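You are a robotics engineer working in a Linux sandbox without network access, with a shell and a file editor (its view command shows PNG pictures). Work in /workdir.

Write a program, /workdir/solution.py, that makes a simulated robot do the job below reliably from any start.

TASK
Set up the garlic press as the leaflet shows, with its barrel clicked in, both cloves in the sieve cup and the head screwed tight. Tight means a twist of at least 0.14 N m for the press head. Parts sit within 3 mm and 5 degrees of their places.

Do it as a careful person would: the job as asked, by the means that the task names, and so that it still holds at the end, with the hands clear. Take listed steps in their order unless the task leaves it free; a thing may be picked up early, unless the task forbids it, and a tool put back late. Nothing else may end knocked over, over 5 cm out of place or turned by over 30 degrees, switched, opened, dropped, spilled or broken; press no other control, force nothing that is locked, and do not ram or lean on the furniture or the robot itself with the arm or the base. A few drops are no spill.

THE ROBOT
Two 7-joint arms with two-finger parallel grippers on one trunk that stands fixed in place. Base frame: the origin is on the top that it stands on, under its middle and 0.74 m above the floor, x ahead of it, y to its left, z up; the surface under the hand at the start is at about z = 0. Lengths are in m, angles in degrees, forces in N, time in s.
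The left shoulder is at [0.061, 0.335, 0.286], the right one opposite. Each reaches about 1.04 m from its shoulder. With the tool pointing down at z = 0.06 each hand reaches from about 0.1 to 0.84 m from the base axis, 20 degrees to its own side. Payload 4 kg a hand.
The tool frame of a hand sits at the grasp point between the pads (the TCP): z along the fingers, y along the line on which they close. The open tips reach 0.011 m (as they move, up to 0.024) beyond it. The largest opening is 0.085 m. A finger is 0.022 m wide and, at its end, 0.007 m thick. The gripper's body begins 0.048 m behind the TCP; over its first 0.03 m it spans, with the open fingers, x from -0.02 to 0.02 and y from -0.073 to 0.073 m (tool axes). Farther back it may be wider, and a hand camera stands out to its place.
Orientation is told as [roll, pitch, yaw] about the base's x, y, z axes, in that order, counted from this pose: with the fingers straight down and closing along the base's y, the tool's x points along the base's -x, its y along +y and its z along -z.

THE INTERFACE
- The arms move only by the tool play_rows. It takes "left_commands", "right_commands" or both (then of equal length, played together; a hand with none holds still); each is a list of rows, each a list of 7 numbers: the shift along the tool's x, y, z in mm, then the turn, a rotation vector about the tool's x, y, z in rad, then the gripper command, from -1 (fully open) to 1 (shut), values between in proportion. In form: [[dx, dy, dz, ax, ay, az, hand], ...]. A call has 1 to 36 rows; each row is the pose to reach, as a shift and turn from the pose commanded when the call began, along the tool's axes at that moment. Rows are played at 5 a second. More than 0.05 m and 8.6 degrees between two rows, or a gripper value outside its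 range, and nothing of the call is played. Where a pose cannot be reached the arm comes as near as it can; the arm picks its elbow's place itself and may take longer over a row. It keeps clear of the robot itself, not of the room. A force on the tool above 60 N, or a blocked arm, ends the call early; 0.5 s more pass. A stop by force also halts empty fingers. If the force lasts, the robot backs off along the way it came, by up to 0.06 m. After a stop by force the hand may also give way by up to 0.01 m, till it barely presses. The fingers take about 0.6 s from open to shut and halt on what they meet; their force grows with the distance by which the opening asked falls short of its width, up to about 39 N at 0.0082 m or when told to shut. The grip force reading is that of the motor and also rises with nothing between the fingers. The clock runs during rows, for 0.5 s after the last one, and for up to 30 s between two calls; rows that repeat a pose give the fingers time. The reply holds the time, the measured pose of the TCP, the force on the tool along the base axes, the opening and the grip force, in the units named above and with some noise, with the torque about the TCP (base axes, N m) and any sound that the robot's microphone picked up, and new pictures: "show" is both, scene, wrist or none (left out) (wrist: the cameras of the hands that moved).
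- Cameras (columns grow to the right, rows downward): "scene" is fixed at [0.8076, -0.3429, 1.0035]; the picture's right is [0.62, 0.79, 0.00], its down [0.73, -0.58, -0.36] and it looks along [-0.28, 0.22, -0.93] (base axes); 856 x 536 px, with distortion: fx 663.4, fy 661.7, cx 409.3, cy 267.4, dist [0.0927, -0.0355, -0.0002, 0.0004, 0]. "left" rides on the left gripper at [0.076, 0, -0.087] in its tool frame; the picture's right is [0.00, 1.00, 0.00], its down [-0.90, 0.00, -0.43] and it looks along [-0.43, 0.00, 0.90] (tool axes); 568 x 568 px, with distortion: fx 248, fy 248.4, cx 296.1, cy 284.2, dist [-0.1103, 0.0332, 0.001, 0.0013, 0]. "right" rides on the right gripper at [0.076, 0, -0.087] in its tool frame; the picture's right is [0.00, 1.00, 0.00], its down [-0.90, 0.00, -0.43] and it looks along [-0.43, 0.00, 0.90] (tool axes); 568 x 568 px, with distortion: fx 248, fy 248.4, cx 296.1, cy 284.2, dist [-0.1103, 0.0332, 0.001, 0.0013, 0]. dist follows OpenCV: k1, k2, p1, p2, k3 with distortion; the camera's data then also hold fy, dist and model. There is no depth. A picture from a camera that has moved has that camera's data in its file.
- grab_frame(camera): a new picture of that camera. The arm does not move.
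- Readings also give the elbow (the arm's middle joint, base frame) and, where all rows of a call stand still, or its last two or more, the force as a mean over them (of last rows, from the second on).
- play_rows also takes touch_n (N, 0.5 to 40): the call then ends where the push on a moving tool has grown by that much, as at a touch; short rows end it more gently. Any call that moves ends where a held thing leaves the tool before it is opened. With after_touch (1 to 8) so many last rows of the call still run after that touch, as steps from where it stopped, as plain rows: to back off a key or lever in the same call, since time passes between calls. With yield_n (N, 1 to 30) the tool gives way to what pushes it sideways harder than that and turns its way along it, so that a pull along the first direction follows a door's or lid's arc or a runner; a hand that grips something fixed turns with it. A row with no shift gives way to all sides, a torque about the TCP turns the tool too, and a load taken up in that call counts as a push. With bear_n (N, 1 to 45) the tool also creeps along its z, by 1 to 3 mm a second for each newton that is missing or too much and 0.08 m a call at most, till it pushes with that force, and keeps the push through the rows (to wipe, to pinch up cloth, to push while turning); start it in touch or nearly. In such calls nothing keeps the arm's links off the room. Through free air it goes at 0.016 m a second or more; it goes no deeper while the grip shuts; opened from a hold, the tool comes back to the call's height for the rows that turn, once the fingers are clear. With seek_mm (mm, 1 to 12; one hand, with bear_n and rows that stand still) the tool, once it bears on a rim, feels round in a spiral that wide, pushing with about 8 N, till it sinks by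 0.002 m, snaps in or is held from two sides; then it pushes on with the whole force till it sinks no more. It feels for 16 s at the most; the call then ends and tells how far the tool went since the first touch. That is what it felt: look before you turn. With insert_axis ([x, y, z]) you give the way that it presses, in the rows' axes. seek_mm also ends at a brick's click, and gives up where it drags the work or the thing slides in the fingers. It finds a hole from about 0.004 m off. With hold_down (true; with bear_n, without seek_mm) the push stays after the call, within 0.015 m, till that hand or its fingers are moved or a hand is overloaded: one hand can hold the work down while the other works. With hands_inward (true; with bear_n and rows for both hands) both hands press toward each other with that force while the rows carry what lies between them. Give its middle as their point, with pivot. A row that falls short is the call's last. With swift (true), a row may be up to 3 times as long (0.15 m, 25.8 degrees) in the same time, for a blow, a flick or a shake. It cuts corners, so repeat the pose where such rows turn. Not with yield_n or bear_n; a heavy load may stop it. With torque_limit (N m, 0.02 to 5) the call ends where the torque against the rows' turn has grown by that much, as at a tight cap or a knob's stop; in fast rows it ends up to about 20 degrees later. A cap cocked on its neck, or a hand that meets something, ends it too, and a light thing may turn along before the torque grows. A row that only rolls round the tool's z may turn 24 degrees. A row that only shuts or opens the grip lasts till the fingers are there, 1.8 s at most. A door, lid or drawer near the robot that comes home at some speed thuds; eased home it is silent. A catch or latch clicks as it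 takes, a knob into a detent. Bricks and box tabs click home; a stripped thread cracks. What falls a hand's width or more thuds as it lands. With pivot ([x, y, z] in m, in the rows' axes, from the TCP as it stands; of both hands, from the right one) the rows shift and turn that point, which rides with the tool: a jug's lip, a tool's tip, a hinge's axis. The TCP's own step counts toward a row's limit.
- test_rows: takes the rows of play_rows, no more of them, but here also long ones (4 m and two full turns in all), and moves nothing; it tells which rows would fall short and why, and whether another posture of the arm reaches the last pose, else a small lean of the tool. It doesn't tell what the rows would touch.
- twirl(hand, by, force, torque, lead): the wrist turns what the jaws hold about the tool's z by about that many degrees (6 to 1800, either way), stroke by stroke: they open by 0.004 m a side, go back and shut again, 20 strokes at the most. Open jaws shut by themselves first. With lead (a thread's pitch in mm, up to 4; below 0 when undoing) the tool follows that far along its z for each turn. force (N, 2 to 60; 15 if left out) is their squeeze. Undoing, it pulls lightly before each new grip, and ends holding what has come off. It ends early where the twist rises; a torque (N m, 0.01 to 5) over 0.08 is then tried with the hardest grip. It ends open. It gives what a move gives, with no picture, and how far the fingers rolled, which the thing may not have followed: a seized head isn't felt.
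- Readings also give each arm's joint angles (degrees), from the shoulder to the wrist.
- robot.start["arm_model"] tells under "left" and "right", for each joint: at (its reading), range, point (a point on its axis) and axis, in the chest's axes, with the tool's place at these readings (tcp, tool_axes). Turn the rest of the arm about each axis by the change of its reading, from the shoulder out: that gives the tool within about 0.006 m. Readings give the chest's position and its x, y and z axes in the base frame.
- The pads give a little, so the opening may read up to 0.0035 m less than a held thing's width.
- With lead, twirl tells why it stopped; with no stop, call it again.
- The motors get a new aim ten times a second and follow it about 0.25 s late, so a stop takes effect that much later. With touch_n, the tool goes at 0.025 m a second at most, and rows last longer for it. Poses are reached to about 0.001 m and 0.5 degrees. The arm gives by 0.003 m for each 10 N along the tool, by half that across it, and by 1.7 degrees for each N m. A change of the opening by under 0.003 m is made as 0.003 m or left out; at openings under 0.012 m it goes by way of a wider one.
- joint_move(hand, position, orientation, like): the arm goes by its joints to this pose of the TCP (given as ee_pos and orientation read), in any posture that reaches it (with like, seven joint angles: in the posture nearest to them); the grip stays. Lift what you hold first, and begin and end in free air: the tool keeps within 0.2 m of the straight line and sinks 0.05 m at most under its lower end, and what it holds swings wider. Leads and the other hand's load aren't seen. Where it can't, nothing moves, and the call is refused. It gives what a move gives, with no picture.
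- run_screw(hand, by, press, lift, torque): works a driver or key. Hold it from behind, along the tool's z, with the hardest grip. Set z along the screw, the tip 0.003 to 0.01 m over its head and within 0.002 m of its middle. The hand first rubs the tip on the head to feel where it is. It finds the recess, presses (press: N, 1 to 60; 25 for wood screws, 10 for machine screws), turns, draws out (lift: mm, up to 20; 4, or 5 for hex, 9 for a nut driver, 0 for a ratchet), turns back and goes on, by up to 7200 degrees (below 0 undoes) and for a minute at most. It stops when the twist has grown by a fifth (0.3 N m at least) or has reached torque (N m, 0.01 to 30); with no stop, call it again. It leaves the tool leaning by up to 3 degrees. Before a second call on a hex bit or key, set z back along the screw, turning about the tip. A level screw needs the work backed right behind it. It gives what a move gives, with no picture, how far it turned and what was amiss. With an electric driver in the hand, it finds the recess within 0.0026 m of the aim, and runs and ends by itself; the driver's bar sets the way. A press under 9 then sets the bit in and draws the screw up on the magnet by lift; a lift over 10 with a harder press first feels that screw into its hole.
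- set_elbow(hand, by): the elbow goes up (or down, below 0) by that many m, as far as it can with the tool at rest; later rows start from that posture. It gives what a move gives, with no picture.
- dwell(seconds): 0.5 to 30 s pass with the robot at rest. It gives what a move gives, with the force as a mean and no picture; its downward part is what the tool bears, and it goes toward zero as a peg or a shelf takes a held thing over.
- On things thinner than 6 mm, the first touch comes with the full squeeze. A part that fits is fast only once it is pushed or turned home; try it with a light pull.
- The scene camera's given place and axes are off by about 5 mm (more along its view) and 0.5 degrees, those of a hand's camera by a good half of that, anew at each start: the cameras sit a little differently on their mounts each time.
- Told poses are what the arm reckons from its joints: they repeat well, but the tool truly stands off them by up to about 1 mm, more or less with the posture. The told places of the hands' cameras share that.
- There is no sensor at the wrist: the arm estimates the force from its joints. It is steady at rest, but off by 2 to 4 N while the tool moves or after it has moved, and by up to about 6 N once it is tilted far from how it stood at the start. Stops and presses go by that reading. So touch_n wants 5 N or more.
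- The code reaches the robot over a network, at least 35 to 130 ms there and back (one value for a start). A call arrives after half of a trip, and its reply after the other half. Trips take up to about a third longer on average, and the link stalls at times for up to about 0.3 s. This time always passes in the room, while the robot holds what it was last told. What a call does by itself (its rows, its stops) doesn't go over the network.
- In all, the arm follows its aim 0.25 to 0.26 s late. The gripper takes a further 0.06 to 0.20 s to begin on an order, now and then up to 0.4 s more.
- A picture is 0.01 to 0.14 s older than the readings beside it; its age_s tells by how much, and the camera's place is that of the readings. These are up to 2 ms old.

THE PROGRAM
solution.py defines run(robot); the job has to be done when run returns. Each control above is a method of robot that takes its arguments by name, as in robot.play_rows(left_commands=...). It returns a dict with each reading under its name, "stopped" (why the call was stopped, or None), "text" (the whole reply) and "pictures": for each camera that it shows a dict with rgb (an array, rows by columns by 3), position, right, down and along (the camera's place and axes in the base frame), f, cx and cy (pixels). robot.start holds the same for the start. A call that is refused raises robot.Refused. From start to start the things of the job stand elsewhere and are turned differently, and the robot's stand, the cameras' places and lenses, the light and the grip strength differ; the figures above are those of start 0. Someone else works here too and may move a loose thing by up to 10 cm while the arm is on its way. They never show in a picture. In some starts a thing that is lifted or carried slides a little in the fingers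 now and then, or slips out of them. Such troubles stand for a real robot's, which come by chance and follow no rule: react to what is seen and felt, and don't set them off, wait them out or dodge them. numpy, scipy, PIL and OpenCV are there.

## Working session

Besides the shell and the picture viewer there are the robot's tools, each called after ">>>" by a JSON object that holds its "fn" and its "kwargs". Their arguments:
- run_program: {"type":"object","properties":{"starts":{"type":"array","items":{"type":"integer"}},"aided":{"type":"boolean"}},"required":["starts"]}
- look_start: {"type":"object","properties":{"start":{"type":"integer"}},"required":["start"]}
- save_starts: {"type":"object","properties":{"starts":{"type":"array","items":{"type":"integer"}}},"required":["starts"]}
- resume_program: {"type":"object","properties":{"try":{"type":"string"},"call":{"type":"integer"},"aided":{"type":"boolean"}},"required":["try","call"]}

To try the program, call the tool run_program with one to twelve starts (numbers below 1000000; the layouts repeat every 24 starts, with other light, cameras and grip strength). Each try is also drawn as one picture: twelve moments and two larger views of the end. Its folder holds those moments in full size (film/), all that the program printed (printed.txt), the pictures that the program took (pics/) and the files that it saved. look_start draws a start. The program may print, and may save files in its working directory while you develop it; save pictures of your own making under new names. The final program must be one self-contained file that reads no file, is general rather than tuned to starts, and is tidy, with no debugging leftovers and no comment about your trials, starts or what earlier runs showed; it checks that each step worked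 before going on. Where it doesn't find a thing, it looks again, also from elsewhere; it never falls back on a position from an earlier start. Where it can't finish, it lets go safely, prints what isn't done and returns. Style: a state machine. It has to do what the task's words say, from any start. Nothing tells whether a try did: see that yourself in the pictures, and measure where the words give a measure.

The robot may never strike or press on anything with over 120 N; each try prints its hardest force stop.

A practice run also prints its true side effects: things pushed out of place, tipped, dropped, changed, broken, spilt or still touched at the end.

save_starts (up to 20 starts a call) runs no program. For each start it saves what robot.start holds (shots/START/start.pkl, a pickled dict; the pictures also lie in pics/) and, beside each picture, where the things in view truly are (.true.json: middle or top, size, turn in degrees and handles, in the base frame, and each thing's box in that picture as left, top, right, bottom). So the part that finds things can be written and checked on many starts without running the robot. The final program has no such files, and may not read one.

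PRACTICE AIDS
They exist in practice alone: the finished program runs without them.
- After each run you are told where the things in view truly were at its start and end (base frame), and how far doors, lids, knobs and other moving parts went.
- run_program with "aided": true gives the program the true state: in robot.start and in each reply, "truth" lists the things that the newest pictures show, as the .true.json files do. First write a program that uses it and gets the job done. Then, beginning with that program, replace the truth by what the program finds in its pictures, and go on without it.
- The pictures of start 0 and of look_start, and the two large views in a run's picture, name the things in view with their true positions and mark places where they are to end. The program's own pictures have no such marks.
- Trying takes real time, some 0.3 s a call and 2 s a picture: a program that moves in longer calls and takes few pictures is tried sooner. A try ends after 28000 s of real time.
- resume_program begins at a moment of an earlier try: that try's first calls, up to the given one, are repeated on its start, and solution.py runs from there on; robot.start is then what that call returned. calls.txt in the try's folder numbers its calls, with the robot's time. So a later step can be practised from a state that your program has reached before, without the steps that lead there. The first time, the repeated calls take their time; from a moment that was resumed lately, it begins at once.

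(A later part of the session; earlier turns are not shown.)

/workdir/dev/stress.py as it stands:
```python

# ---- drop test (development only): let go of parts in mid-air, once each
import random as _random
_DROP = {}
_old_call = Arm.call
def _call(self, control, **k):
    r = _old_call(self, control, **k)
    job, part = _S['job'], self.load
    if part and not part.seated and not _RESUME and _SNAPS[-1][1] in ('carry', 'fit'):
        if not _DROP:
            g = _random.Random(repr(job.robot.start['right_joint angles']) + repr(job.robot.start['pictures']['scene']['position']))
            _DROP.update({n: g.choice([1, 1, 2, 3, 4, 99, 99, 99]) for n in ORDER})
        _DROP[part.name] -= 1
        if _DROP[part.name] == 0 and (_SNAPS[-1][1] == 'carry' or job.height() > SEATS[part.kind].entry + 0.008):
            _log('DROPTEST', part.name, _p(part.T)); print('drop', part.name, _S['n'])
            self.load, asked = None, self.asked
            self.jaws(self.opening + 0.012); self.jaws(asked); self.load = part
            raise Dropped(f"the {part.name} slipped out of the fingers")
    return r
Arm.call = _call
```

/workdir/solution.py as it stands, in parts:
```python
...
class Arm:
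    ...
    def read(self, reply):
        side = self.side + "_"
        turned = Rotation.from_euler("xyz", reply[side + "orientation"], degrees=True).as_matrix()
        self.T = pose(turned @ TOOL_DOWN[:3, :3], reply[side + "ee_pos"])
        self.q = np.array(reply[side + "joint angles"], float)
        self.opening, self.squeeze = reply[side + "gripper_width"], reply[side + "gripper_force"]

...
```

```bash
cd /workdir && python dev/build.py final && md5sum solution.py tmp/final_v3.py && cp solution.py tmp/final_v4.py && awk 'length>120' solution.py | head && wc -l solution.py && diff tmp/final_v3.py tmp/final_v4.py; python -c "import ast;ast.parse(open('solution.py').read())" && echo parsed
```

```text
2319 lines
1a2876b8b50e75f64adc3a80c7e32380  solution.py
917ecd77ce11df207602e089ee7d51b3  tmp/final_v3.py
2319 solution.py
782,783c782,784
<     def tool_gaps(self, tools, points, skip=()):
<         """For each tool pose, how far the points that ride with it keep from the table and the things."""
---
>     def tool_gaps(self, tools, points, skip=(), margin=0.0):
>         """For each tool pose, how far the points that ride with it keep from the table and from
>         the things, with a margin round these."""
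793c794
<                 np.minimum.at(gaps, near[rows], shape.distance(local[rows, columns]) - doubt)
---
>                 np.minimum.at(gaps, near[rows], shape.distance(local[rows, columns]) - doubt - margin)
810c811
<     def is_clear(self, arm, way, points, part):
---
>     def is_clear(self, arm, way, points, part, margin=0.0):
813c814
<                 and self.tool_gaps(arm.chain.forward(way)[0], points, (part,)).min() > 0)
---
>                 and self.tool_gaps(arm.chain.forward(way)[0], points, (part,), margin).min() > 0)
1573a1575
>     LEEWAY = 0.012      # kept from other things where a part is put down, as it may have slid in the fingers
1609c1611,1612
<         gaps = room.tool_gaps(tools, jaw_points(grip), (part,))
---
>         margin = 0.0 if seats else self.LEEWAY
>         gaps = room.tool_gaps(tools, jaw_points(grip), (part,), margin)
1617,1619c1620,1622
<             way = arm.chain.follow(q, raised(T, rise))
<             if (room.is_clear(arm, way, tool_points(grip.width), part)
<                     and room.is_clear(arm, arm.chain.follow(q, backed(T, 0.06)), tool_points(grip.opening), part)
---
>             way, retreat = arm.chain.follow(q, raised(T, rise)), arm.chain.follow(q, backed(T, 0.06))
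>             if (room.is_clear(arm, way, tool_points(grip.width), part, margin)
>                     and room.is_clear(arm, retreat, tool_points(grip.opening), part, margin)
parsed
```

```bash
cd /workdir && md5sum solution.py tmp/final_v4.py && ls runs | tail -3
```

```text
1a2876b8b50e75f64adc3a80c7e32380  solution.py
1a2876b8b50e75f64adc3a80c7e32380  tmp/final_v4.py
086_start183
086_start184
087_start178
```

>>> {"fn": "run_program", "kwargs": {"starts": [185,186,187,188]}}

```text
start 185: the program ran to its end; ended at 808 s after 344 calls; force stops 0; side effects: none; picture: runs/088_start185/film.png
truly, at the start (base frame, m): press stand middle [0.521, -0.037, 0.044], turned 6.0 degrees; steel catch cup middle [0.394, -0.17, 0.016], turned 122.0 degrees; press yoke middle [0.76, -0.328, 0.005], turned 179.0 degrees; steel sieve cup middle [0.833, -0.014, 0.022], turned 94.0 degrees; plump garlic clove middle [0.322, -0.057, 0.011], turned -4.0 degrees; plump garlic clove middle [0.36, -0.055, 0.011], turned 12.0 degrees; brass barrel middle [0.568, -0.231, 0.029], turned 123.0 degrees; press head middle [0.697, -0.13, 0.027], turned 70.0 degrees; leaflet middle [0.442, 0.173, 0.133], turned -2.0 degrees; white saucer middle [0.343, -0.057, 0.008], turned 3.0 degrees
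truly, at the end (base frame, m): press stand middle [0.521, -0.037, 0.044], turned 7.0 degrees; steel catch cup middle [0.521, -0.037, 0.031], turned 129.0 degrees; press yoke middle [0.521, -0.037, 0.075], turned -172.0 degrees; brass barrel middle [0.521, -0.037, 0.088], turned -171.0 degrees; press head middle [0.521, -0.037, 0.145], turned -14.0 degrees
Setback: the catch cup or a neighbour has moved.
Setback: the head won't come undone.
Setback: the head doesn't sit where it should.
Setback: the head wasn't found.
Setback: the head wasn't found.
Not done: the head is not in place; the barrel is not clicked in; the head is not tight.

start 186: the program ran to its end; ended at 485 s after 256 calls; force stops 0; side effects: none; picture: runs/088_start186/film.png
truly, at the start (base frame, m): press stand middle [0.599, -0.177, 0.044], turned 6.0 degrees; steel catch cup middle [0.492, -0.058, 0.016], turned -139.0 degrees; press yoke middle [0.662, 0.01, 0.005], turned 168.0 degrees; steel sieve cup middle [0.873, -0.221, 0.022], turned 61.0 degrees; plump garlic clove middle [0.305, -0.218, 0.011], turned -46.0 degrees; plump garlic clove middle [0.335, -0.241, 0.011], turned -30.0 degrees; brass barrel middle [0.496, 0.032, 0.029], turned -19.0 degrees; press head middle [0.781, -0.315, 0.027], turned 75.0 degrees; leaflet middle [0.569, 0.215, 0.133], turned -5.0 degrees
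truly, at the end (base frame, m): press stand middle [0.599, -0.177, 0.044], turned 6.0 degrees; steel catch cup middle [0.599, -0.177, 0.031], turned 178.0 degrees; press yoke middle [0.6, -0.177, 0.075], turned -174.0 degrees; plump garlic clove middle [0.598, -0.169, 0.071], turned -64.0 degrees; plump garlic clove middle [0.604, -0.182, 0.071], turned -55.0 degrees; brass barrel middle [0.6, -0.177, 0.087], turned 4.0 degrees; press head middle [0.6, -0.177, 0.14], turned -173.0 degrees
The garlic press is set up.

start 187: the program ran to its end; ended at 576 s after 296 calls; force stops 0; side effects: none; picture: runs/088_start187/film.png
truly, at the start (base frame, m): press stand middle [0.621, -0.218, 0.044], turned -165.0 degrees; steel catch cup middle [0.228, 0.011, 0.016], turned -71.0 degrees; press yoke middle [0.929, -0.102, 0.005], turned 162.0 degrees; steel sieve cup middle [0.683, -0.031, 0.022], turned 35.0 degrees; plump garlic clove middle [0.363, -0.203, 0.011], turned -22.0 degrees; plump garlic clove middle [0.399, -0.214, 0.011], turned -6.0 degrees; brass barrel middle [0.401, -0.079, 0.029], turned -131.0 degrees; press head middle [0.778, -0.128, 0.027], turned -30.0 degrees; leaflet middle [0.625, 0.206, 0.133], turned -10.0 degrees; white saucer middle [0.382, -0.209, 0.008], turned -15.0 degrees
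truly, at the end (base frame, m): press stand middle [0.621, -0.218, 0.044], turned -165.0 degrees; press yoke middle [0.622, -0.218, 0.075], turned -166.0 degrees; steel sieve cup middle [0.622, -0.218, 0.083], turned 17.0 degrees; brass barrel middle [0.622, -0.218, 0.087], turned -108.0 degrees; press head middle [0.622, -0.218, 0.14], turned -164.0 degrees
Setback: the sieve cup isn't seen before the hand.
The garlic press is set up.

start 188: the program ran to its end; ended at 1179 s after 495 calls; force stops 0; side effects: none; picture: runs/088_start188/film.png
truly, at the start (base frame, m): press stand middle [0.581, -0.199, 0.044], turned -85.0 degrees; steel catch cup middle [0.259, -0.044, 0.016], turned 0.0 degrees; press yoke middle [0.768, -0.155, 0.005], turned 98.0 degrees; steel sieve cup middle [0.808, -0.302, 0.022], turned 9.0 degrees; plump garlic clove middle [0.345, -0.21, 0.011], turned -38.0 degrees; plump garlic clove middle [0.377, -0.23, 0.011], turned -22.0 degrees; brass barrel middle [0.532, 0.039, 0.029], turned 72.0 degrees; press head middle [0.858, -0.012, 0.027], turned 161.0 degrees; leaflet middle [0.58, 0.198, 0.133], turned -1.0 degrees; white saucer middle [0.362, -0.221, 0.008], turned -31.0 degrees
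truly, at the end (base frame, m): press stand middle [0.577, -0.203, 0.044], turned -76.0 degrees; steel catch cup middle [0.558, -0.052, 0.016], turned 118.0 degrees; press yoke middle [0.463, -0.041, 0.017], turned 78.0 degrees; brass barrel middle [0.463, -0.041, 0.029], turned -41.0 degrees; press head middle [0.463, -0.041, 0.083], turned -55.0 degrees
Setback: the sieve cup slipped out of the fingers.
Setback: the head won't come undone.
Setback: the head jams on its thread.
Setback: the fingers didn't close on the head as they should.
Setback: the fingers didn't close on the head as they should.
Setback: the head doesn't sit where it should.
Setback: the head isn't where it was seen.
Setback: the head isn't where it was seen.
Setback: the head isn't seen in the fingers.
Setback: the head doesn't sit where it should.
Setback: the left arm did not arrive.
Setback: the left arm did not arrive.
Setback: the head isn't seen before the hand.
Not done: the head is not in place; the head is not tight.
```

```bash
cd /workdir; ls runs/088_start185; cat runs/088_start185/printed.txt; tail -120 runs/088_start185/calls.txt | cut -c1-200
```

```text
calls.txt
film
film.png
pics
printed.txt
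solution.py
Setback: the catch cup or a neighbour has moved.
Setback: the head won't come undone.
Setback: the head doesn't sit where it should.
Setback: the head wasn't found.
Setback: the head wasn't found.
Not done: the head is not in place; the barrel is not clicked in; the head is not tight.
225 411.7 s play_rows
226 412.9 s play_rows
227 413.0 s grab_frame
228 416.2 s play_rows
229 416.3 s grab_frame
230 419.9 s play_rows
231 421.3 s play_rows
232 438.5 s play_rows
233 439.7 s play_rows
234 441.6 s play_rows
235 442.6 s play_rows
236 448.0 s play_rows
237 450.0 s play_rows
238 451.8 s play_rows
239 453.2 s play_rows
240 454.6 s play_rows
241 456.0 s play_rows
242 457.6 s play_rows
243 459.7 s joint_move
244 459.8 s grab_frame
245 465.4 s joint_move
246 465.5 s grab_frame
247 475.5 s joint_move
248 475.6 s grab_frame
249 477.5 s play_rows
250 481.3 s joint_move
251 481.4 s grab_frame
252 486.6 s joint_move
253 486.7 s grab_frame
254 492.3 s joint_move
255 492.4 s grab_frame
256 525.7 s joint_move
257 525.8 s grab_frame
258 533.7 s joint_move
259 533.8 s grab_frame
260 543.0 s joint_move
261 543.1 s grab_frame
262 550.5 s joint_move
263 550.6 s grab_frame
264 558.7 s joint_move
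265 558.8 s grab_frame
266 570.6 s joint_move
267 570.7 s grab_frame
268 575.8 s joint_move
269 575.9 s grab_frame
270 581.0 s joint_move
271 581.1 s grab_frame
272 585.9 s joint_move
273 589.6 s joint_move
274 593.0 s joint_move
275 593.0 s grab_frame
276 596.1 s joint_move
277 596.2 s grab_frame
278 598.8 s joint_move
279 602.4 s joint_move
280 604.8 s joint_move
281 604.9 s grab_frame
282 608.5 s joint_move
283 611.2 s joint_move
284 615.4 s joint_move
285 619.6 s joint_move
286 619.7 s grab_frame
287 623.3 s joint_move
288 626.0 s joint_move
289 626.1 s grab_frame
290 630.2 s joint_move
291 630.3 s grab_frame
292 634.5 s joint_move
293 634.6 s grab_frame
294 636.3 s play_rows
295 638.1 s joint_move
296 642.0 s joint_move
297 642.1 s grab_frame
298 647.3 s joint_move
299 647.4 s grab_frame
300 652.6 s joint_move
301 652.7 s grab_frame
302 686.3 s joint_move
303 686.5 s grab_frame
304 694.7 s joint_move
305 694.8 s grab_frame
306 703.2 s joint_move
307 703.3 s grab_frame
308 711.4 s joint_move
309 711.5 s grab_frame
310 718.2 s joint_move
311 718.3 s grab_frame
312 731.6 s joint_move
313 731.7 s grab_frame
314 737.8 s joint_move
315 737.9 s grab_frame
316 743.5 s joint_move
317 743.6 s grab_frame
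318 748.3 s joint_move
319 752.0 s joint_move
320 755.1 s joint_move
321 755.2 s grab_frame
322 758.5 s joint_move
323 758.6 s grab_frame
324 761.5 s joint_move
325 764.4 s joint_move
326 766.7 s joint_move
327 766.8 s grab_frame
328 771.1 s joint_move
329 773.8 s joint_move
330 778.1 s joint_move
331 782.3 s joint_move
332 782.4 s grab_frame
333 786.1 s joint_move
334 788.8 s joint_move
335 788.9 s grab_frame
336 793.4 s joint_move
337 793.5 s grab_frame
338 797.3 s joint_move
339 798.9 s joint_move
340 799.0 s grab_frame
341 800.7 s play_rows
342 801.9 s play_rows
343 804.8 s joint_move
344 807.6 s joint_move
```

```bash
cd /workdir && cat src/h_job.py
```

```text
# ----------------------------------------------------------------------------
# The job
# ----------------------------------------------------------------------------

State = Enum("State", "SURVEY NEXT SCAN SEARCH INSPECT PLAN APPROACH GRASP DRAG CARRY SET_DOWN "
                      "FIT FASTEN RELEASE CHECK RECOVER FINISH DONE")

ORDER = ("catch cup", "yoke", "barrel", "sieve cup", "first clove", "second clove", "head")


class Job:
    """Takes the parts to the stand in the leaflet's order. Each state's method returns the next state."""

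    PATIENCE = 24       # plans and troubles with one part before it is given up
    THREAD = 720        # degrees from where the head's thread takes to where it is home
    PLAY = 3            # degrees that the barrel gives in its hexagon as the head is tightened

    def __init__(self, robot):
        self.robot = robot
        self.arms = [Arm(robot, side, self.listen) for side in ("left", "right")]
        self.room = Room(self.arms)
        self.eyes, self.planner = Eyes(robot, self.room), Planner(self.room)
        self.things, self.stand = self.room.things, self.room.things["stand"]
        self.arm = None         # the arm that is out; the other is parked
        self.part = self.pick = self.place = None
        self.aside = False      # whether the part is only to be got out of the way
        self.clicked = self.tight = False
        self.turned = 0.0       # how far the head has been screwed on
        self.garlic = 0.0       # how much of it was last seen in the sieve cup
        self.effort = Counter()

    def run(self, state=State.SURVEY):
        while state is not State.DONE:
            try:
                state = getattr(self, state.name.lower())()
            except Trouble as trouble:
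                state = self.after_trouble(state, trouble)
            except (ArithmeticError, ValueError, cv2.error) as error:
                state = self.after_trouble(state, Trouble(f"a picture or a plan couldn't be worked out ({error})", 4))
        self.report()

    def after_trouble(self, state, trouble):
        print(f"Setback: {trouble}.")
        part = self.part
        self.effort[part] += trouble.weight
        if self.arm:
            self.planner.failed.append(self.arm.goal)
        if isinstance(trouble, Dropped):
            self.arm.load, part.upset = None, True
            part.seated = np.linalg.norm((part.T - self.stand.T)[:2, 3]) < 0.05
            if not part.seated:
                self.room.put(part, part.shape.resting(pose(part.T[:3, :3]), part.middle()), 0.01)
                self.lose(part)
        if state is State.FINISH:
            return State.DONE
        return State.RECOVER if self.effort[part] < 1.5 * self.PATIENCE else State.FINISH

    def lose(self, part):
        """Note that a part has gone astray. A falling yoke may have knocked the catch cup out of its ring."""
        part.seated, part.lost, part.upset = False, True, True
        if part.kind == "yoke" and np.linalg.norm((part.T - self.stand.T)[:2, 3]) < 0.16:
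            self.things["catch cup"].upset = True

    def is_done(self, part):
        """Whether a part needs no more handling. Once the head is on, the barrel is pressed through it."""
        fast = {"barrel": self.clicked or self.things["head"].seated, "head": self.clicked and self.tight}
        return part.seated and not part.upset and fast.get(part.kind, True)

    def listen(self, text):
        for line in text.splitlines():
            if "heard" in line and ("snap" in line or "pop" in line):
                self.clicked = line.rfind("snap") > line.rfind("pop")

    def report(self):
        left = [f"the {name} is not in place" for name in ORDER if not self.things[name].seated]
        left += ["the barrel is not clicked in"] * (not self.clicked) + ["the head is not tight"] * (not self.tight)
        if left:
            print(f"Not done: {'; '.join(left)}.")
        else:
            print("The garlic press is set up.")

    # -- getting about and looking ---------------------------------------------

    def use(self, arm):
        """Bring an arm out (None: neither), with the other one parked."""
        if self.arm and self.arm is not arm:
            self.room.park(self.arm)
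        self.arm = arm

    def switching(self):
        """What it costs to go on with each arm."""
        return {arm: 1.0 * (arm is not self.arm) + 1.5 * (not arm.calibrated) for arm in self.arms}

    def look_at(self, point, distance, arms=None, **how):
        """Bring a hand's camera over a point and take a view."""
        choices = [(*self.planner.outlook(arm, point, distance, **how), arm) for arm in arms or self.arms]
        _, q, arm = min(choices, key=lambda choice: choice[0] + self.switching()[choice[2]])
        if q is None:
            raise Trouble("no camera can be brought there")
        self.use(arm)
        self.room.travel(arm, q)
        return self.eyes.look(arm)

    def circle(self, arm, thing, height, distances, **how):
        """Views of the point at a height over a thing's origin, each from another side."""
        poses = []
        for distance in distances:
            yield self.look_at(thing.T[:3, 3] + height * UP, distance, [arm], unlike=poses, **how)
            poses.append(arm.T)

    def viewer(self, point, distance, **how):
        """The arm that can best look at a point, with its camera calibrated."""
        extra = self.switching()
        arm = min(self.arms, key=lambda arm: self.planner.outlook(arm, point, distance, **how)[0] + extra[arm])
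        if not arm.calibrated:
            self.calibrate(arm)
        return arm

    def calibrate(self, arm):
        """Look at the stand from four sides, to learn how the arm's camera sits."""
        views = self.circle(arm, self.stand, 0.0, (0.3, 0.2, 0.26, 0.2))
        first = next(views)
        if self.stand not in self.eyes.update(first):
            self.stand.lost = True
            raise Trouble("the stand isn't where it was seen")
        self.eyes.calibrate(arm, [first, *views])

    def make_room(self):
        """For a part that can't be taken: measure the leaflet from close by, so that the hands need not
        keep so far from it; failing that, have a neighbour put aside."""
        leaflet, part = self.things["leaflet"], self.part
        part.crowds = None
        if leaflet.doubt > 0.01:
            point = leaflet.middle() + 0.1 * unit(part.middle() - leaflet.middle())
            if self.eyes.measure_leaflet(self.look_at(point, 0.33, [arm for arm in self.arms if arm.calibrated])):
                return
        neighbour = None if self.aside else self.planner.hindrance(part, self.switching())
        if neighbour:
            neighbour.crowds = part

    def outlooks(self, thing):
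        """Views in which to look for a thing: of where it last was, of the scene, then of each part of the table."""
        last = next((t.middle() for t in (thing, self.stand) if t.T is not None), np.array([0.3, 0, 0]))
        places = [np.array([x, y, 0]) for x in (0.1, 0.35, 0.6, 0.85) for y in (-0.35, -0.1, 0.15, 0.35)]
        places.sort(key=lambda place: np.linalg.norm(place - last))
        for place in [last] * (thing.T is not None) + [None] + places:
            if place is None:
                self.use(None)
                yield self.eyes.look()
            elif any(self.planner.outlook(arm, place, 0.33)[1] is not None for arm in self.arms):
                yield self.look_at(place, 0.33)

    # -- states ----------------------------------------------------------------

    def survey(self):
        """Raise and park both arms, and see where things are."""
        for arm in self.arms:
            arm.move(raised(arm.T, max(0.0, 0.36 - arm.T[2, 3])), pace=0.03)
        self.eyes.search(self.eyes.look(), [self.things["leaflet"]])
        for arm in self.arms:
            self.room.park(arm)
        self.eyes.search(self.eyes.look(), [thing for thing in self.things.values() if thing.lost])
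        return State.NEXT

    def next(self):
        """Choose the part to go on with: one whose seat is in doubt, else one that is or may be in the way,
        else the next in the leaflet's order."""
        left = [self.things[name] for name in ORDER if not self.is_done(self.things[name])]
        if not left:
            return State.FINISH
        due = [part for part in left if part.kind == left[0].kind]
        doubted = [part for part in left if part.seated and part.upset]
        strays = [part for part in left if part not in due
                  and (part.crowds in due or part.upset and part.lost or self.room.blocks_stand(part))]
        self.part = min(doubted or strays or due, key=lambda part: (part.lost, self.effort[part]))
        self.aside = self.part in strays
        if self.effort[self.part] > self.PATIENCE:
            return State.FINISH
        if self.things["leaflet"].lost or self.stand.lost:
            return State.SEARCH
        if self.part.seated:
            return State.CHECK if doubted else State.PLAN
        if self.room.may_perch(self.part):
            return State.SCAN
        return State.SEARCH if self.part.lost else State.INSPECT

    def scan(self):
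        """Look at the stand from three sides, for a part that may have fallen on it."""
        height = SEATS[self.part.kind].entry
        arm = self.viewer(self.stand.T[:3, 3] + height * UP, 0.23, slant=25)
        self.eyes.find_perched(list(self.circle(arm, self.stand, height, [0.23] * 3, slant=25)), self.part)
        return State.SEARCH if self.part.lost else State.INSPECT

    def search(self):
        thing = next(thing for thing in (self.things["leaflet"], self.stand, self.part) if thing.lost)
        for view in self.outlooks(thing):
            self.eyes.update(view)
            if thing.lost and thing is self.part and not thing.upset:
                thing.upset = True
                self.eyes.search(view, [thing])
                thing.upset = not thing.lost
            if not thing.lost:
                return State.NEXT
        thing.ghosts = []
        raise Trouble(f"the {thing.name} wasn't found", 9)

    def inspect(self):
        """Have a closer look at how the part rests, and at what stands round it."""
        part, point = self.part, self.part.middle()
        end_on = part.kind == "sieve cup" and 45 < lean(part.T) < 135
        how = dict(slant=42, axis=part.T[:3, 2]) if end_on else dict(slant=15)
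        view = self.look_at(point, 0.22, [self.viewer(point, 0.22, **how)], **how)
        if part not in self.eyes.update(view, part):
            raise Trouble(f"the {part.name} isn't where it was seen")
        part.rest = lean(part.T)
        if part.upset and not self.aside and part.kind != "head" and gap(part.T, self.seat(self.home()))[0] < 0.004:
            part.seated = True
            return State.CHECK
        if np.linalg.norm(part.middle() - point) > 0.04:
            raise Trouble(f"the {part.name} has moved")
        return State.PLAN

    def plan(self):
        self.effort[self.part] += 1
        self.pick, self.place = self.planner.plan(self.part, self.switching(), self.aside)
        if self.pick is None:
            self.make_room()
            raise Trouble(f"there is no way to take the {self.part.name}", 2)
        if not self.pick.arm.calibrated:
            self.calibrate(self.pick.arm)
            return State.NEXT
        self.use(self.pick.arm)
        return State.APPROACH

    def approach(self):
        """Close in on the part, looking again till it is seen to stay where it is."""
        arm, part, pick = self.arm, self.part, self.pick
        planned = part.T
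        self.room.travel(arm, pick.hover)
        arm.jaws(pick.grip.opening)
        for back in (Planner.APPROACH, 0.04, 0.04, 0.04):
            before = part.T
            arm.move(backed(part.T @ inv(pick.hold), back))
            if (self.stand if part.seated else part) not in self.eyes.update(self.eyes.look(arm)):
                raise Trouble(f"the {part.name} isn't seen before the hand")
            distance, angle = gap(planned, part.T)
            way = between(arm.T, part.T @ inv(pick.hold), 5)
            clearance = self.room.tool_gaps(way, tool_points(pick.grip.opening), (part,)).min()
            if distance > 0.012 or angle > 12 or clearance < -0.001:
                raise Trouble(f"the {part.name} or a neighbour has moved")
            if back < Planner.APPROACH and gap(before, part.T)[0] < 0.0015:
                return State.GRASP
        raise Trouble(f"the {part.name} doesn't stay put")

    def grasp(self):
        arm, part, grip = self.arm, self.part, self.pick.grip
        target = part.T @ inv(self.pick.hold)
        arm.move(backed(target, 0.028))
        if arm.move(target, touch_n=9) and gap(arm.T, target)[0] > 0.002:
            raise Trouble(f"the fingers met something before they reached the {part.name}")
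        if part.kind == "clove":
            self.pinch()
        else:
            arm.jaws(0.0)
        if self.place and self.place.hover is None:
            return State.DRAG
        if part.kind != "clove" and abs(arm.opening - grip.width + 0.0005) > 0.003:
            raise Trouble(f"the fingers didn't close on the {part.name} as they should")
        part.upset = False
        off = untwist(inv(arm.T) @ target)
        arm.load, arm.hold = part, twist(off * [1, 0, 1, 0, 1, 0]) @ self.pick.hold
        if part.seated:
            return State.FASTEN
        arm.move(raised(arm.T, Planner.LIFT), pace=0.012)
        return State.CARRY

    def pinch(self):
        """Take a clove with the least squeeze that holds it. One that has fallen may lie on a broader side."""
        arm = self.arm
        for opening in np.arange(self.pick.grip.width - 0.0007 + 0.002 * self.part.upset, 0.0095, -0.001):
            arm.jaws(opening + 0.0035)
            arm.jaws(opening)
            if arm.squeeze > 1.0:
                return
        arm.jaws(self.pick.grip.opening)
        raise Trouble("no clove is felt between the fingers")

    def drag(self):
        """Draw the part over the table, hooked or held anyhow."""
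        arm, part, end = self.arm, self.part, self.place.target @ inv(self.pick.hold)
        if self.pick.grip.width:
            part.upset, end = True, raised(end, 0.002)
        arm.move(end, pace=0.01, touch_n=15)
        part.T = arm.T @ self.pick.hold
        return State.RELEASE

    def carry(self):
        self.room.travel(self.arm, self.place.hover)
        return State.FIT if self.place.seats else State.SET_DOWN

    def set_down(self):
        """Put the part on the table, to take it again with a better grip."""
        arm, part = self.arm, self.part
        view = self.eyes.look(arm)
        part.upset = not self.eyes.in_hand(view, arm)
        self.eyes.update(view)
        planned = self.place.target
        target = part.shape.resting(pose(planned[:3, :3]), apply(planned, part.shape.middle[None])[0])
        if not arm.move(raised(target, 0.012) @ inv(arm.hold), touch_n=10):
            arm.move(raised(target, -0.002) @ inv(arm.hold), pace=0.004, touch_n=6)
        return State.RELEASE

    def fit(self):
        {"barrel": self.fit_barrel, "clove": self.line_up}.get(self.part.kind, self.fit_plain)()
        self.part.seated = True
        return State.FASTEN

    def fasten(self):
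        """Press or screw the part home. A barrel that sticks high up is let go instead, so that it can sink.
        One that has popped out under the head is pressed in again through it, once it is off its thread."""
        if self.part.kind == "barrel" and self.height() < self.home() + 0.004:
            self.press_home()
        if self.part.kind == "head":
            if not self.clicked:
                self.unscrew()
                self.press_home()
                self.regrip(0)
            self.screw()
        return State.RELEASE

    def release(self):
        arm, part = self.arm, self.part
        arm.load = None
        arm.jaws(self.pick.grip.opening)
        arm.back_off(0.06)
        if part.seated:
            return State.CHECK
        self.room.put(part, settled(part.shape, part.T), 0.008)
        part.rest, part.crowds = lean(part.T), None
        return State.NEXT

    def check(self):
        """See that the part sits where it should; in doubt, look from other sides too. A clove's shadow
        looks a little like more garlic, so it takes more to believe that a second one has fallen in."""
        arm, part = self.arm or self.viewer(self.stand.middle(), 0.2), self.part
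        enough = self.garlic + (0.11 if part.upset and self.garlic else 0.06)
        self.room.put(part, self.seat(self.home()), 0.0)
        arm.jaws(WIDE)
        for view in self.circle(arm, part, part.shape.middle[2], [0.2] * 3, slant=0 if part.kind == "clove" else 22):
            if self.stand not in self.eyes.update(view):
                raise Trouble("the stand isn't seen under the hand")
            garlic = self.eyes.garlic(view) if part.kind == "clove" else self.garlic
            if garlic > enough or part.kind != "clove" and self.eyes.is_in_place(view, part):
                part.upset, self.garlic = False, garlic
                return State.NEXT
        self.turned, self.tight = 0.0, False
        self.lose(part)
        raise Trouble(f"the {part.name} doesn't sit where it should")

    def recover(self):
        """After a trouble: put down what is held, or back off with empty fingers."""
        arm = self.arm
        if arm is None:
            return State.NEXT if self.part else State.SURVEY
        if arm.load and self.part.seated:
            return State.RELEASE
        if arm.load:
            arm.lift(0.03)
            pick = self.pick._replace(hold=arm.hold, hover=arm.q)
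            self.place = self.planner.upright(self.part, pick) or self.planner.lying(self.part, pick)
            if self.place is None:
                raise Trouble(f"there is no room to put the {self.part.name} down")
            return State.CARRY
        if arm.opening > arm.asked + 0.003:
            arm.jaws(arm.opening + 0.012)
        for _ in range(3):
            if self.room.tool_gaps(arm.T[None], tool_points(arm.opening))[0] < 0.04:
                arm.back_off(0.03)
        arm.jaws(WIDE)
        return State.CHECK if self.part and self.part.seated and not self.stand.lost else State.NEXT

    def finish(self):
        """Leave the hands empty and clear."""
        arm = self.arm
        if arm and arm.load:
            if not arm.load.seated:
                arm.move(raised(arm.T, -apply(arm.load.T, arm.load.shape.points)[:, 2].min()), touch_n=6)
            arm.load = None
            arm.jaws(self.pick.grip.opening)
            arm.back_off(0.06)
        self.use(None)
        return State.DONE

    # -- putting the parts in ----------------------------------------------------

    def seat(self, height):
        """The part's pose at a height on the axis of what takes it, turned about as it is now."""
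        below = {"catch cup": "stand", "yoke": "stand", "barrel": "yoke"}.get(self.part.kind, "barrel")
        base = self.things[below]
        top = apply(inv(self.stand.T) @ base.T, base.shape.high[None] * UP)[0]
        spin = heading((inv(self.stand.T) @ self.part.T)[:3, 0])
        if self.part.kind == "yoke":
            spin -= wrap(spin, 180)
        if self.part.kind == "head" and not self.part.seated:       # so that its handle ends along the yoke
            spin -= wrap(spin - self.PLAY, 180)
        return self.stand.T @ shift(top[0], top[1], height) @ turn(2, spin)

    def home(self):
        """The height at which the part should sit by now."""
        seat = SEATS[self.part.kind]
        unscrewed = np.clip(1 - self.turned / self.THREAD, 0, 1) if self.part.kind == "head" else 0
        return seat.home + unscrewed * (seat.release - seat.home)

    def line_up(self):
        """Bring the held part down to just over its seat, going by pictures of both."""
        arm, part, seat = self.arm, self.part, SEATS[self.part.kind]
        for rise in (0.014, 0.004):
            view = self.eyes.look(arm)
            if not self.eyes.in_hand(view, arm):
                raise Trouble(f"the {part.name} isn't seen in the fingers")
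            if part.kind == "head":
                self.eyes.in_hand(view, arm, twisted=True)
            if part.kind == "sieve cup":
                part.T = self.eyes.right_way_round(view, part, part.T)
                arm.hold = inv(arm.T) @ part.T
                if lean(part.T) > 90:
                    raise Trouble("the sieve cup is upside down")
            if self.stand not in self.eyes.update(view):
                raise Trouble("the stand isn't seen under the hand")
            if np.linalg.norm((self.seat(0) - part.T)[:2, 3]) > 0.015:
                raise Trouble("the stand has moved")
            arm.move(self.seat(seat.entry + rise) @ inv(arm.hold), pace=0.01)

    def height(self):
        return (inv(self.stand.T) @ self.part.T)[2, 3]

    def lower(self, height, force):
        """Lower the held part till it is at a height or meets that force. Returns its height."""
        self.arm.move(self.seat(height) @ inv(self.arm.hold), pace=0.004, touch_n=force)
        return self.height()

    def enter(self, aim, enough):
        """Lower the held part into its seat toward a height, till it gets at least as low as `enough`."""
        arm = self.arm
        for attempt in range(3):
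            self.line_up()
            if self.lower(aim, 8) < enough:
                return
            if attempt:
                arm.stay(2, bear_n=10, seek_mm=3, insert_axis=(-arm.T[2, :3]).tolist())
                if self.lower(aim, 8) < enough:
                    return
            arm.move(raised(arm.T, SEATS[self.part.kind].entry + 0.025 - self.height()))
        raise Trouble(f"the {self.part.name} won't go in")

    def fit_plain(self):
        seat = SEATS[self.part.kind]
        self.enter(seat.release - 0.002 * (seat.release - seat.home < 0.005), seat.release + 0.003)

    def spin(self, degrees, pace=8.0, **feel):
        """Turn the hand clockwise about the part's axis. Returns the angle that it went, and
        whether a twist stopped it."""
        arm, before = self.arm, self.arm.T
        axis = shift(*self.part.T[:3, 3]) @ turn(2, heading(self.part.T[:3, 0]))
        tool = inv(arm.hold) if arm.load else inv(axis) @ arm.T
        way = axis @ turn(2, -np.linspace(0, degrees, 2 + int(abs(degrees) / pace))[1:]) @ tool
        stopped = arm.play([*way, way[-1]], **feel)
        return degrees / 2 + wrap(heading(before[:3, 0]) - heading(arm.T[:3, 0]) - degrees / 2), stopped

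    def fit_barrel(self):
        """Turn the barrel on the yoke, pressing lightly, till its hexagon drops in."""
        arm, shoulder = self.arm, 0.070
        self.enter(shoulder - 0.007, shoulder + 0.004)
        step = math.copysign(11, -arm.chain.wound(arm.q))
        for aside in [(0, 0), *ring(0.001, 5)]:
            for _ in range(6):
                if self.height() < shoulder - 0.004:
                    self.lower(SEATS["barrel"].home, 15)
                    return
                self.spin(step, pace=1.5, bear_n=7)
            step = -step
            arm.move(shift(*aside, 0.003) @ self.seat(shoulder) @ inv(arm.hold))
        raise Trouble("the barrel's hexagon doesn't drop in")

    def press_home(self):
        """Press down, ever harder, till the barrel is heard to click."""
        arm = self.arm
        for force in (32, 45):
            if not self.clicked:
                arm.stay(6, bear_n=force)
        for _ in range(3):      # the push is still on, and each step adds a few newtons to it
            if not self.clicked:
                arm.move(raised(arm.T, -0.002), pace=0.001)
        if not self.clicked:
            raise Trouble("the barrel doesn't click in", 4)

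    def screw(self):
        """Screw the head down. Toward the thread's end it goes by short strokes, till its handle
        is seen to stay behind the fingers as they slip round it. A stroke that the twist has
        stopped doesn't count: the hand then springs back and takes the head along."""
        arm, stalls = self.arm, 0
        while self.turned < 2 * self.THREAD and stalls < 4:
            stroke = 15 if stalls else np.clip(self.THREAD - 45 - self.turned, 15, 180)
            if arm.chain.wound(arm.q) > (55 if stroke > 40 else 115):
                self.regrip()
            elif stalls:
                self.regrip(0)
            stroke, handle = min(stroke, 135 - arm.chain.wound(arm.q)), heading(arm.hold[:3, 0])
            pace, limit = (8, 0.6) if stroke > 15 else (3, 1.3)
            went, stopped = self.spin(stroke, pace, bear_n=8, torque_limit=limit)
            if not self.eyes.in_hand(self.eyes.look(arm), arm, twisted=True):
                raise Trouble("the head isn't seen in the fingers")
            behind = abs(wrap(heading(arm.hold[:3, 0]) - handle, 180))
            self.turned += went - behind
            stalls = stalls + 1 if behind > 7 or stopped else 0
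            if behind > max(7, went - 4) and not stopped and self.turned > self.THREAD - 90:
                self.tight = True
                return
            if not self.clicked:
                raise Trouble("the barrel has popped out of its catch")
        raise Trouble("the head jams on its thread" if stalls else "the head's thread doesn't take", 3)

    def unscrew(self):
        """Turn the head back till it has been off its thread for half a turn."""
        arm, self.tight = self.arm, False
        while self.turned > -177:
            if arm.chain.wound(arm.q) < -20:
                self.regrip(-180)
            stroke = min(self.turned + 180, 180, 110 + arm.chain.wound(arm.q))
            went, stopped = self.spin(-stroke, bear_n=5, torque_limit=1.3)
            self.turned += went
            if stopped:
                raise Trouble("the head won't come undone", 4)
        self.turned = 0.0

    def regrip(self, back=180):
        """Let go of the head, turn the wrist back over its handle and take it again, square to the handle."""
        arm, head = self.arm, self.part
        arm.load, head.T = None, self.seat(self.home())
        arm.jaws(WIDE)
        arm.move(raised(arm.T, 0.018))
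        self.spin(-back)
        target = min(head.T @ turn(2, BOTH_WAYS) @ self.pick.grip.at, key=lambda T: gap(arm.T, T)[1])
        arm.move(target, touch_n=9)
        arm.jaws(0.0)
        arm.load, arm.hold = head, inv(arm.T) @ head.T


def run(robot):
    Job(robot).run()
```

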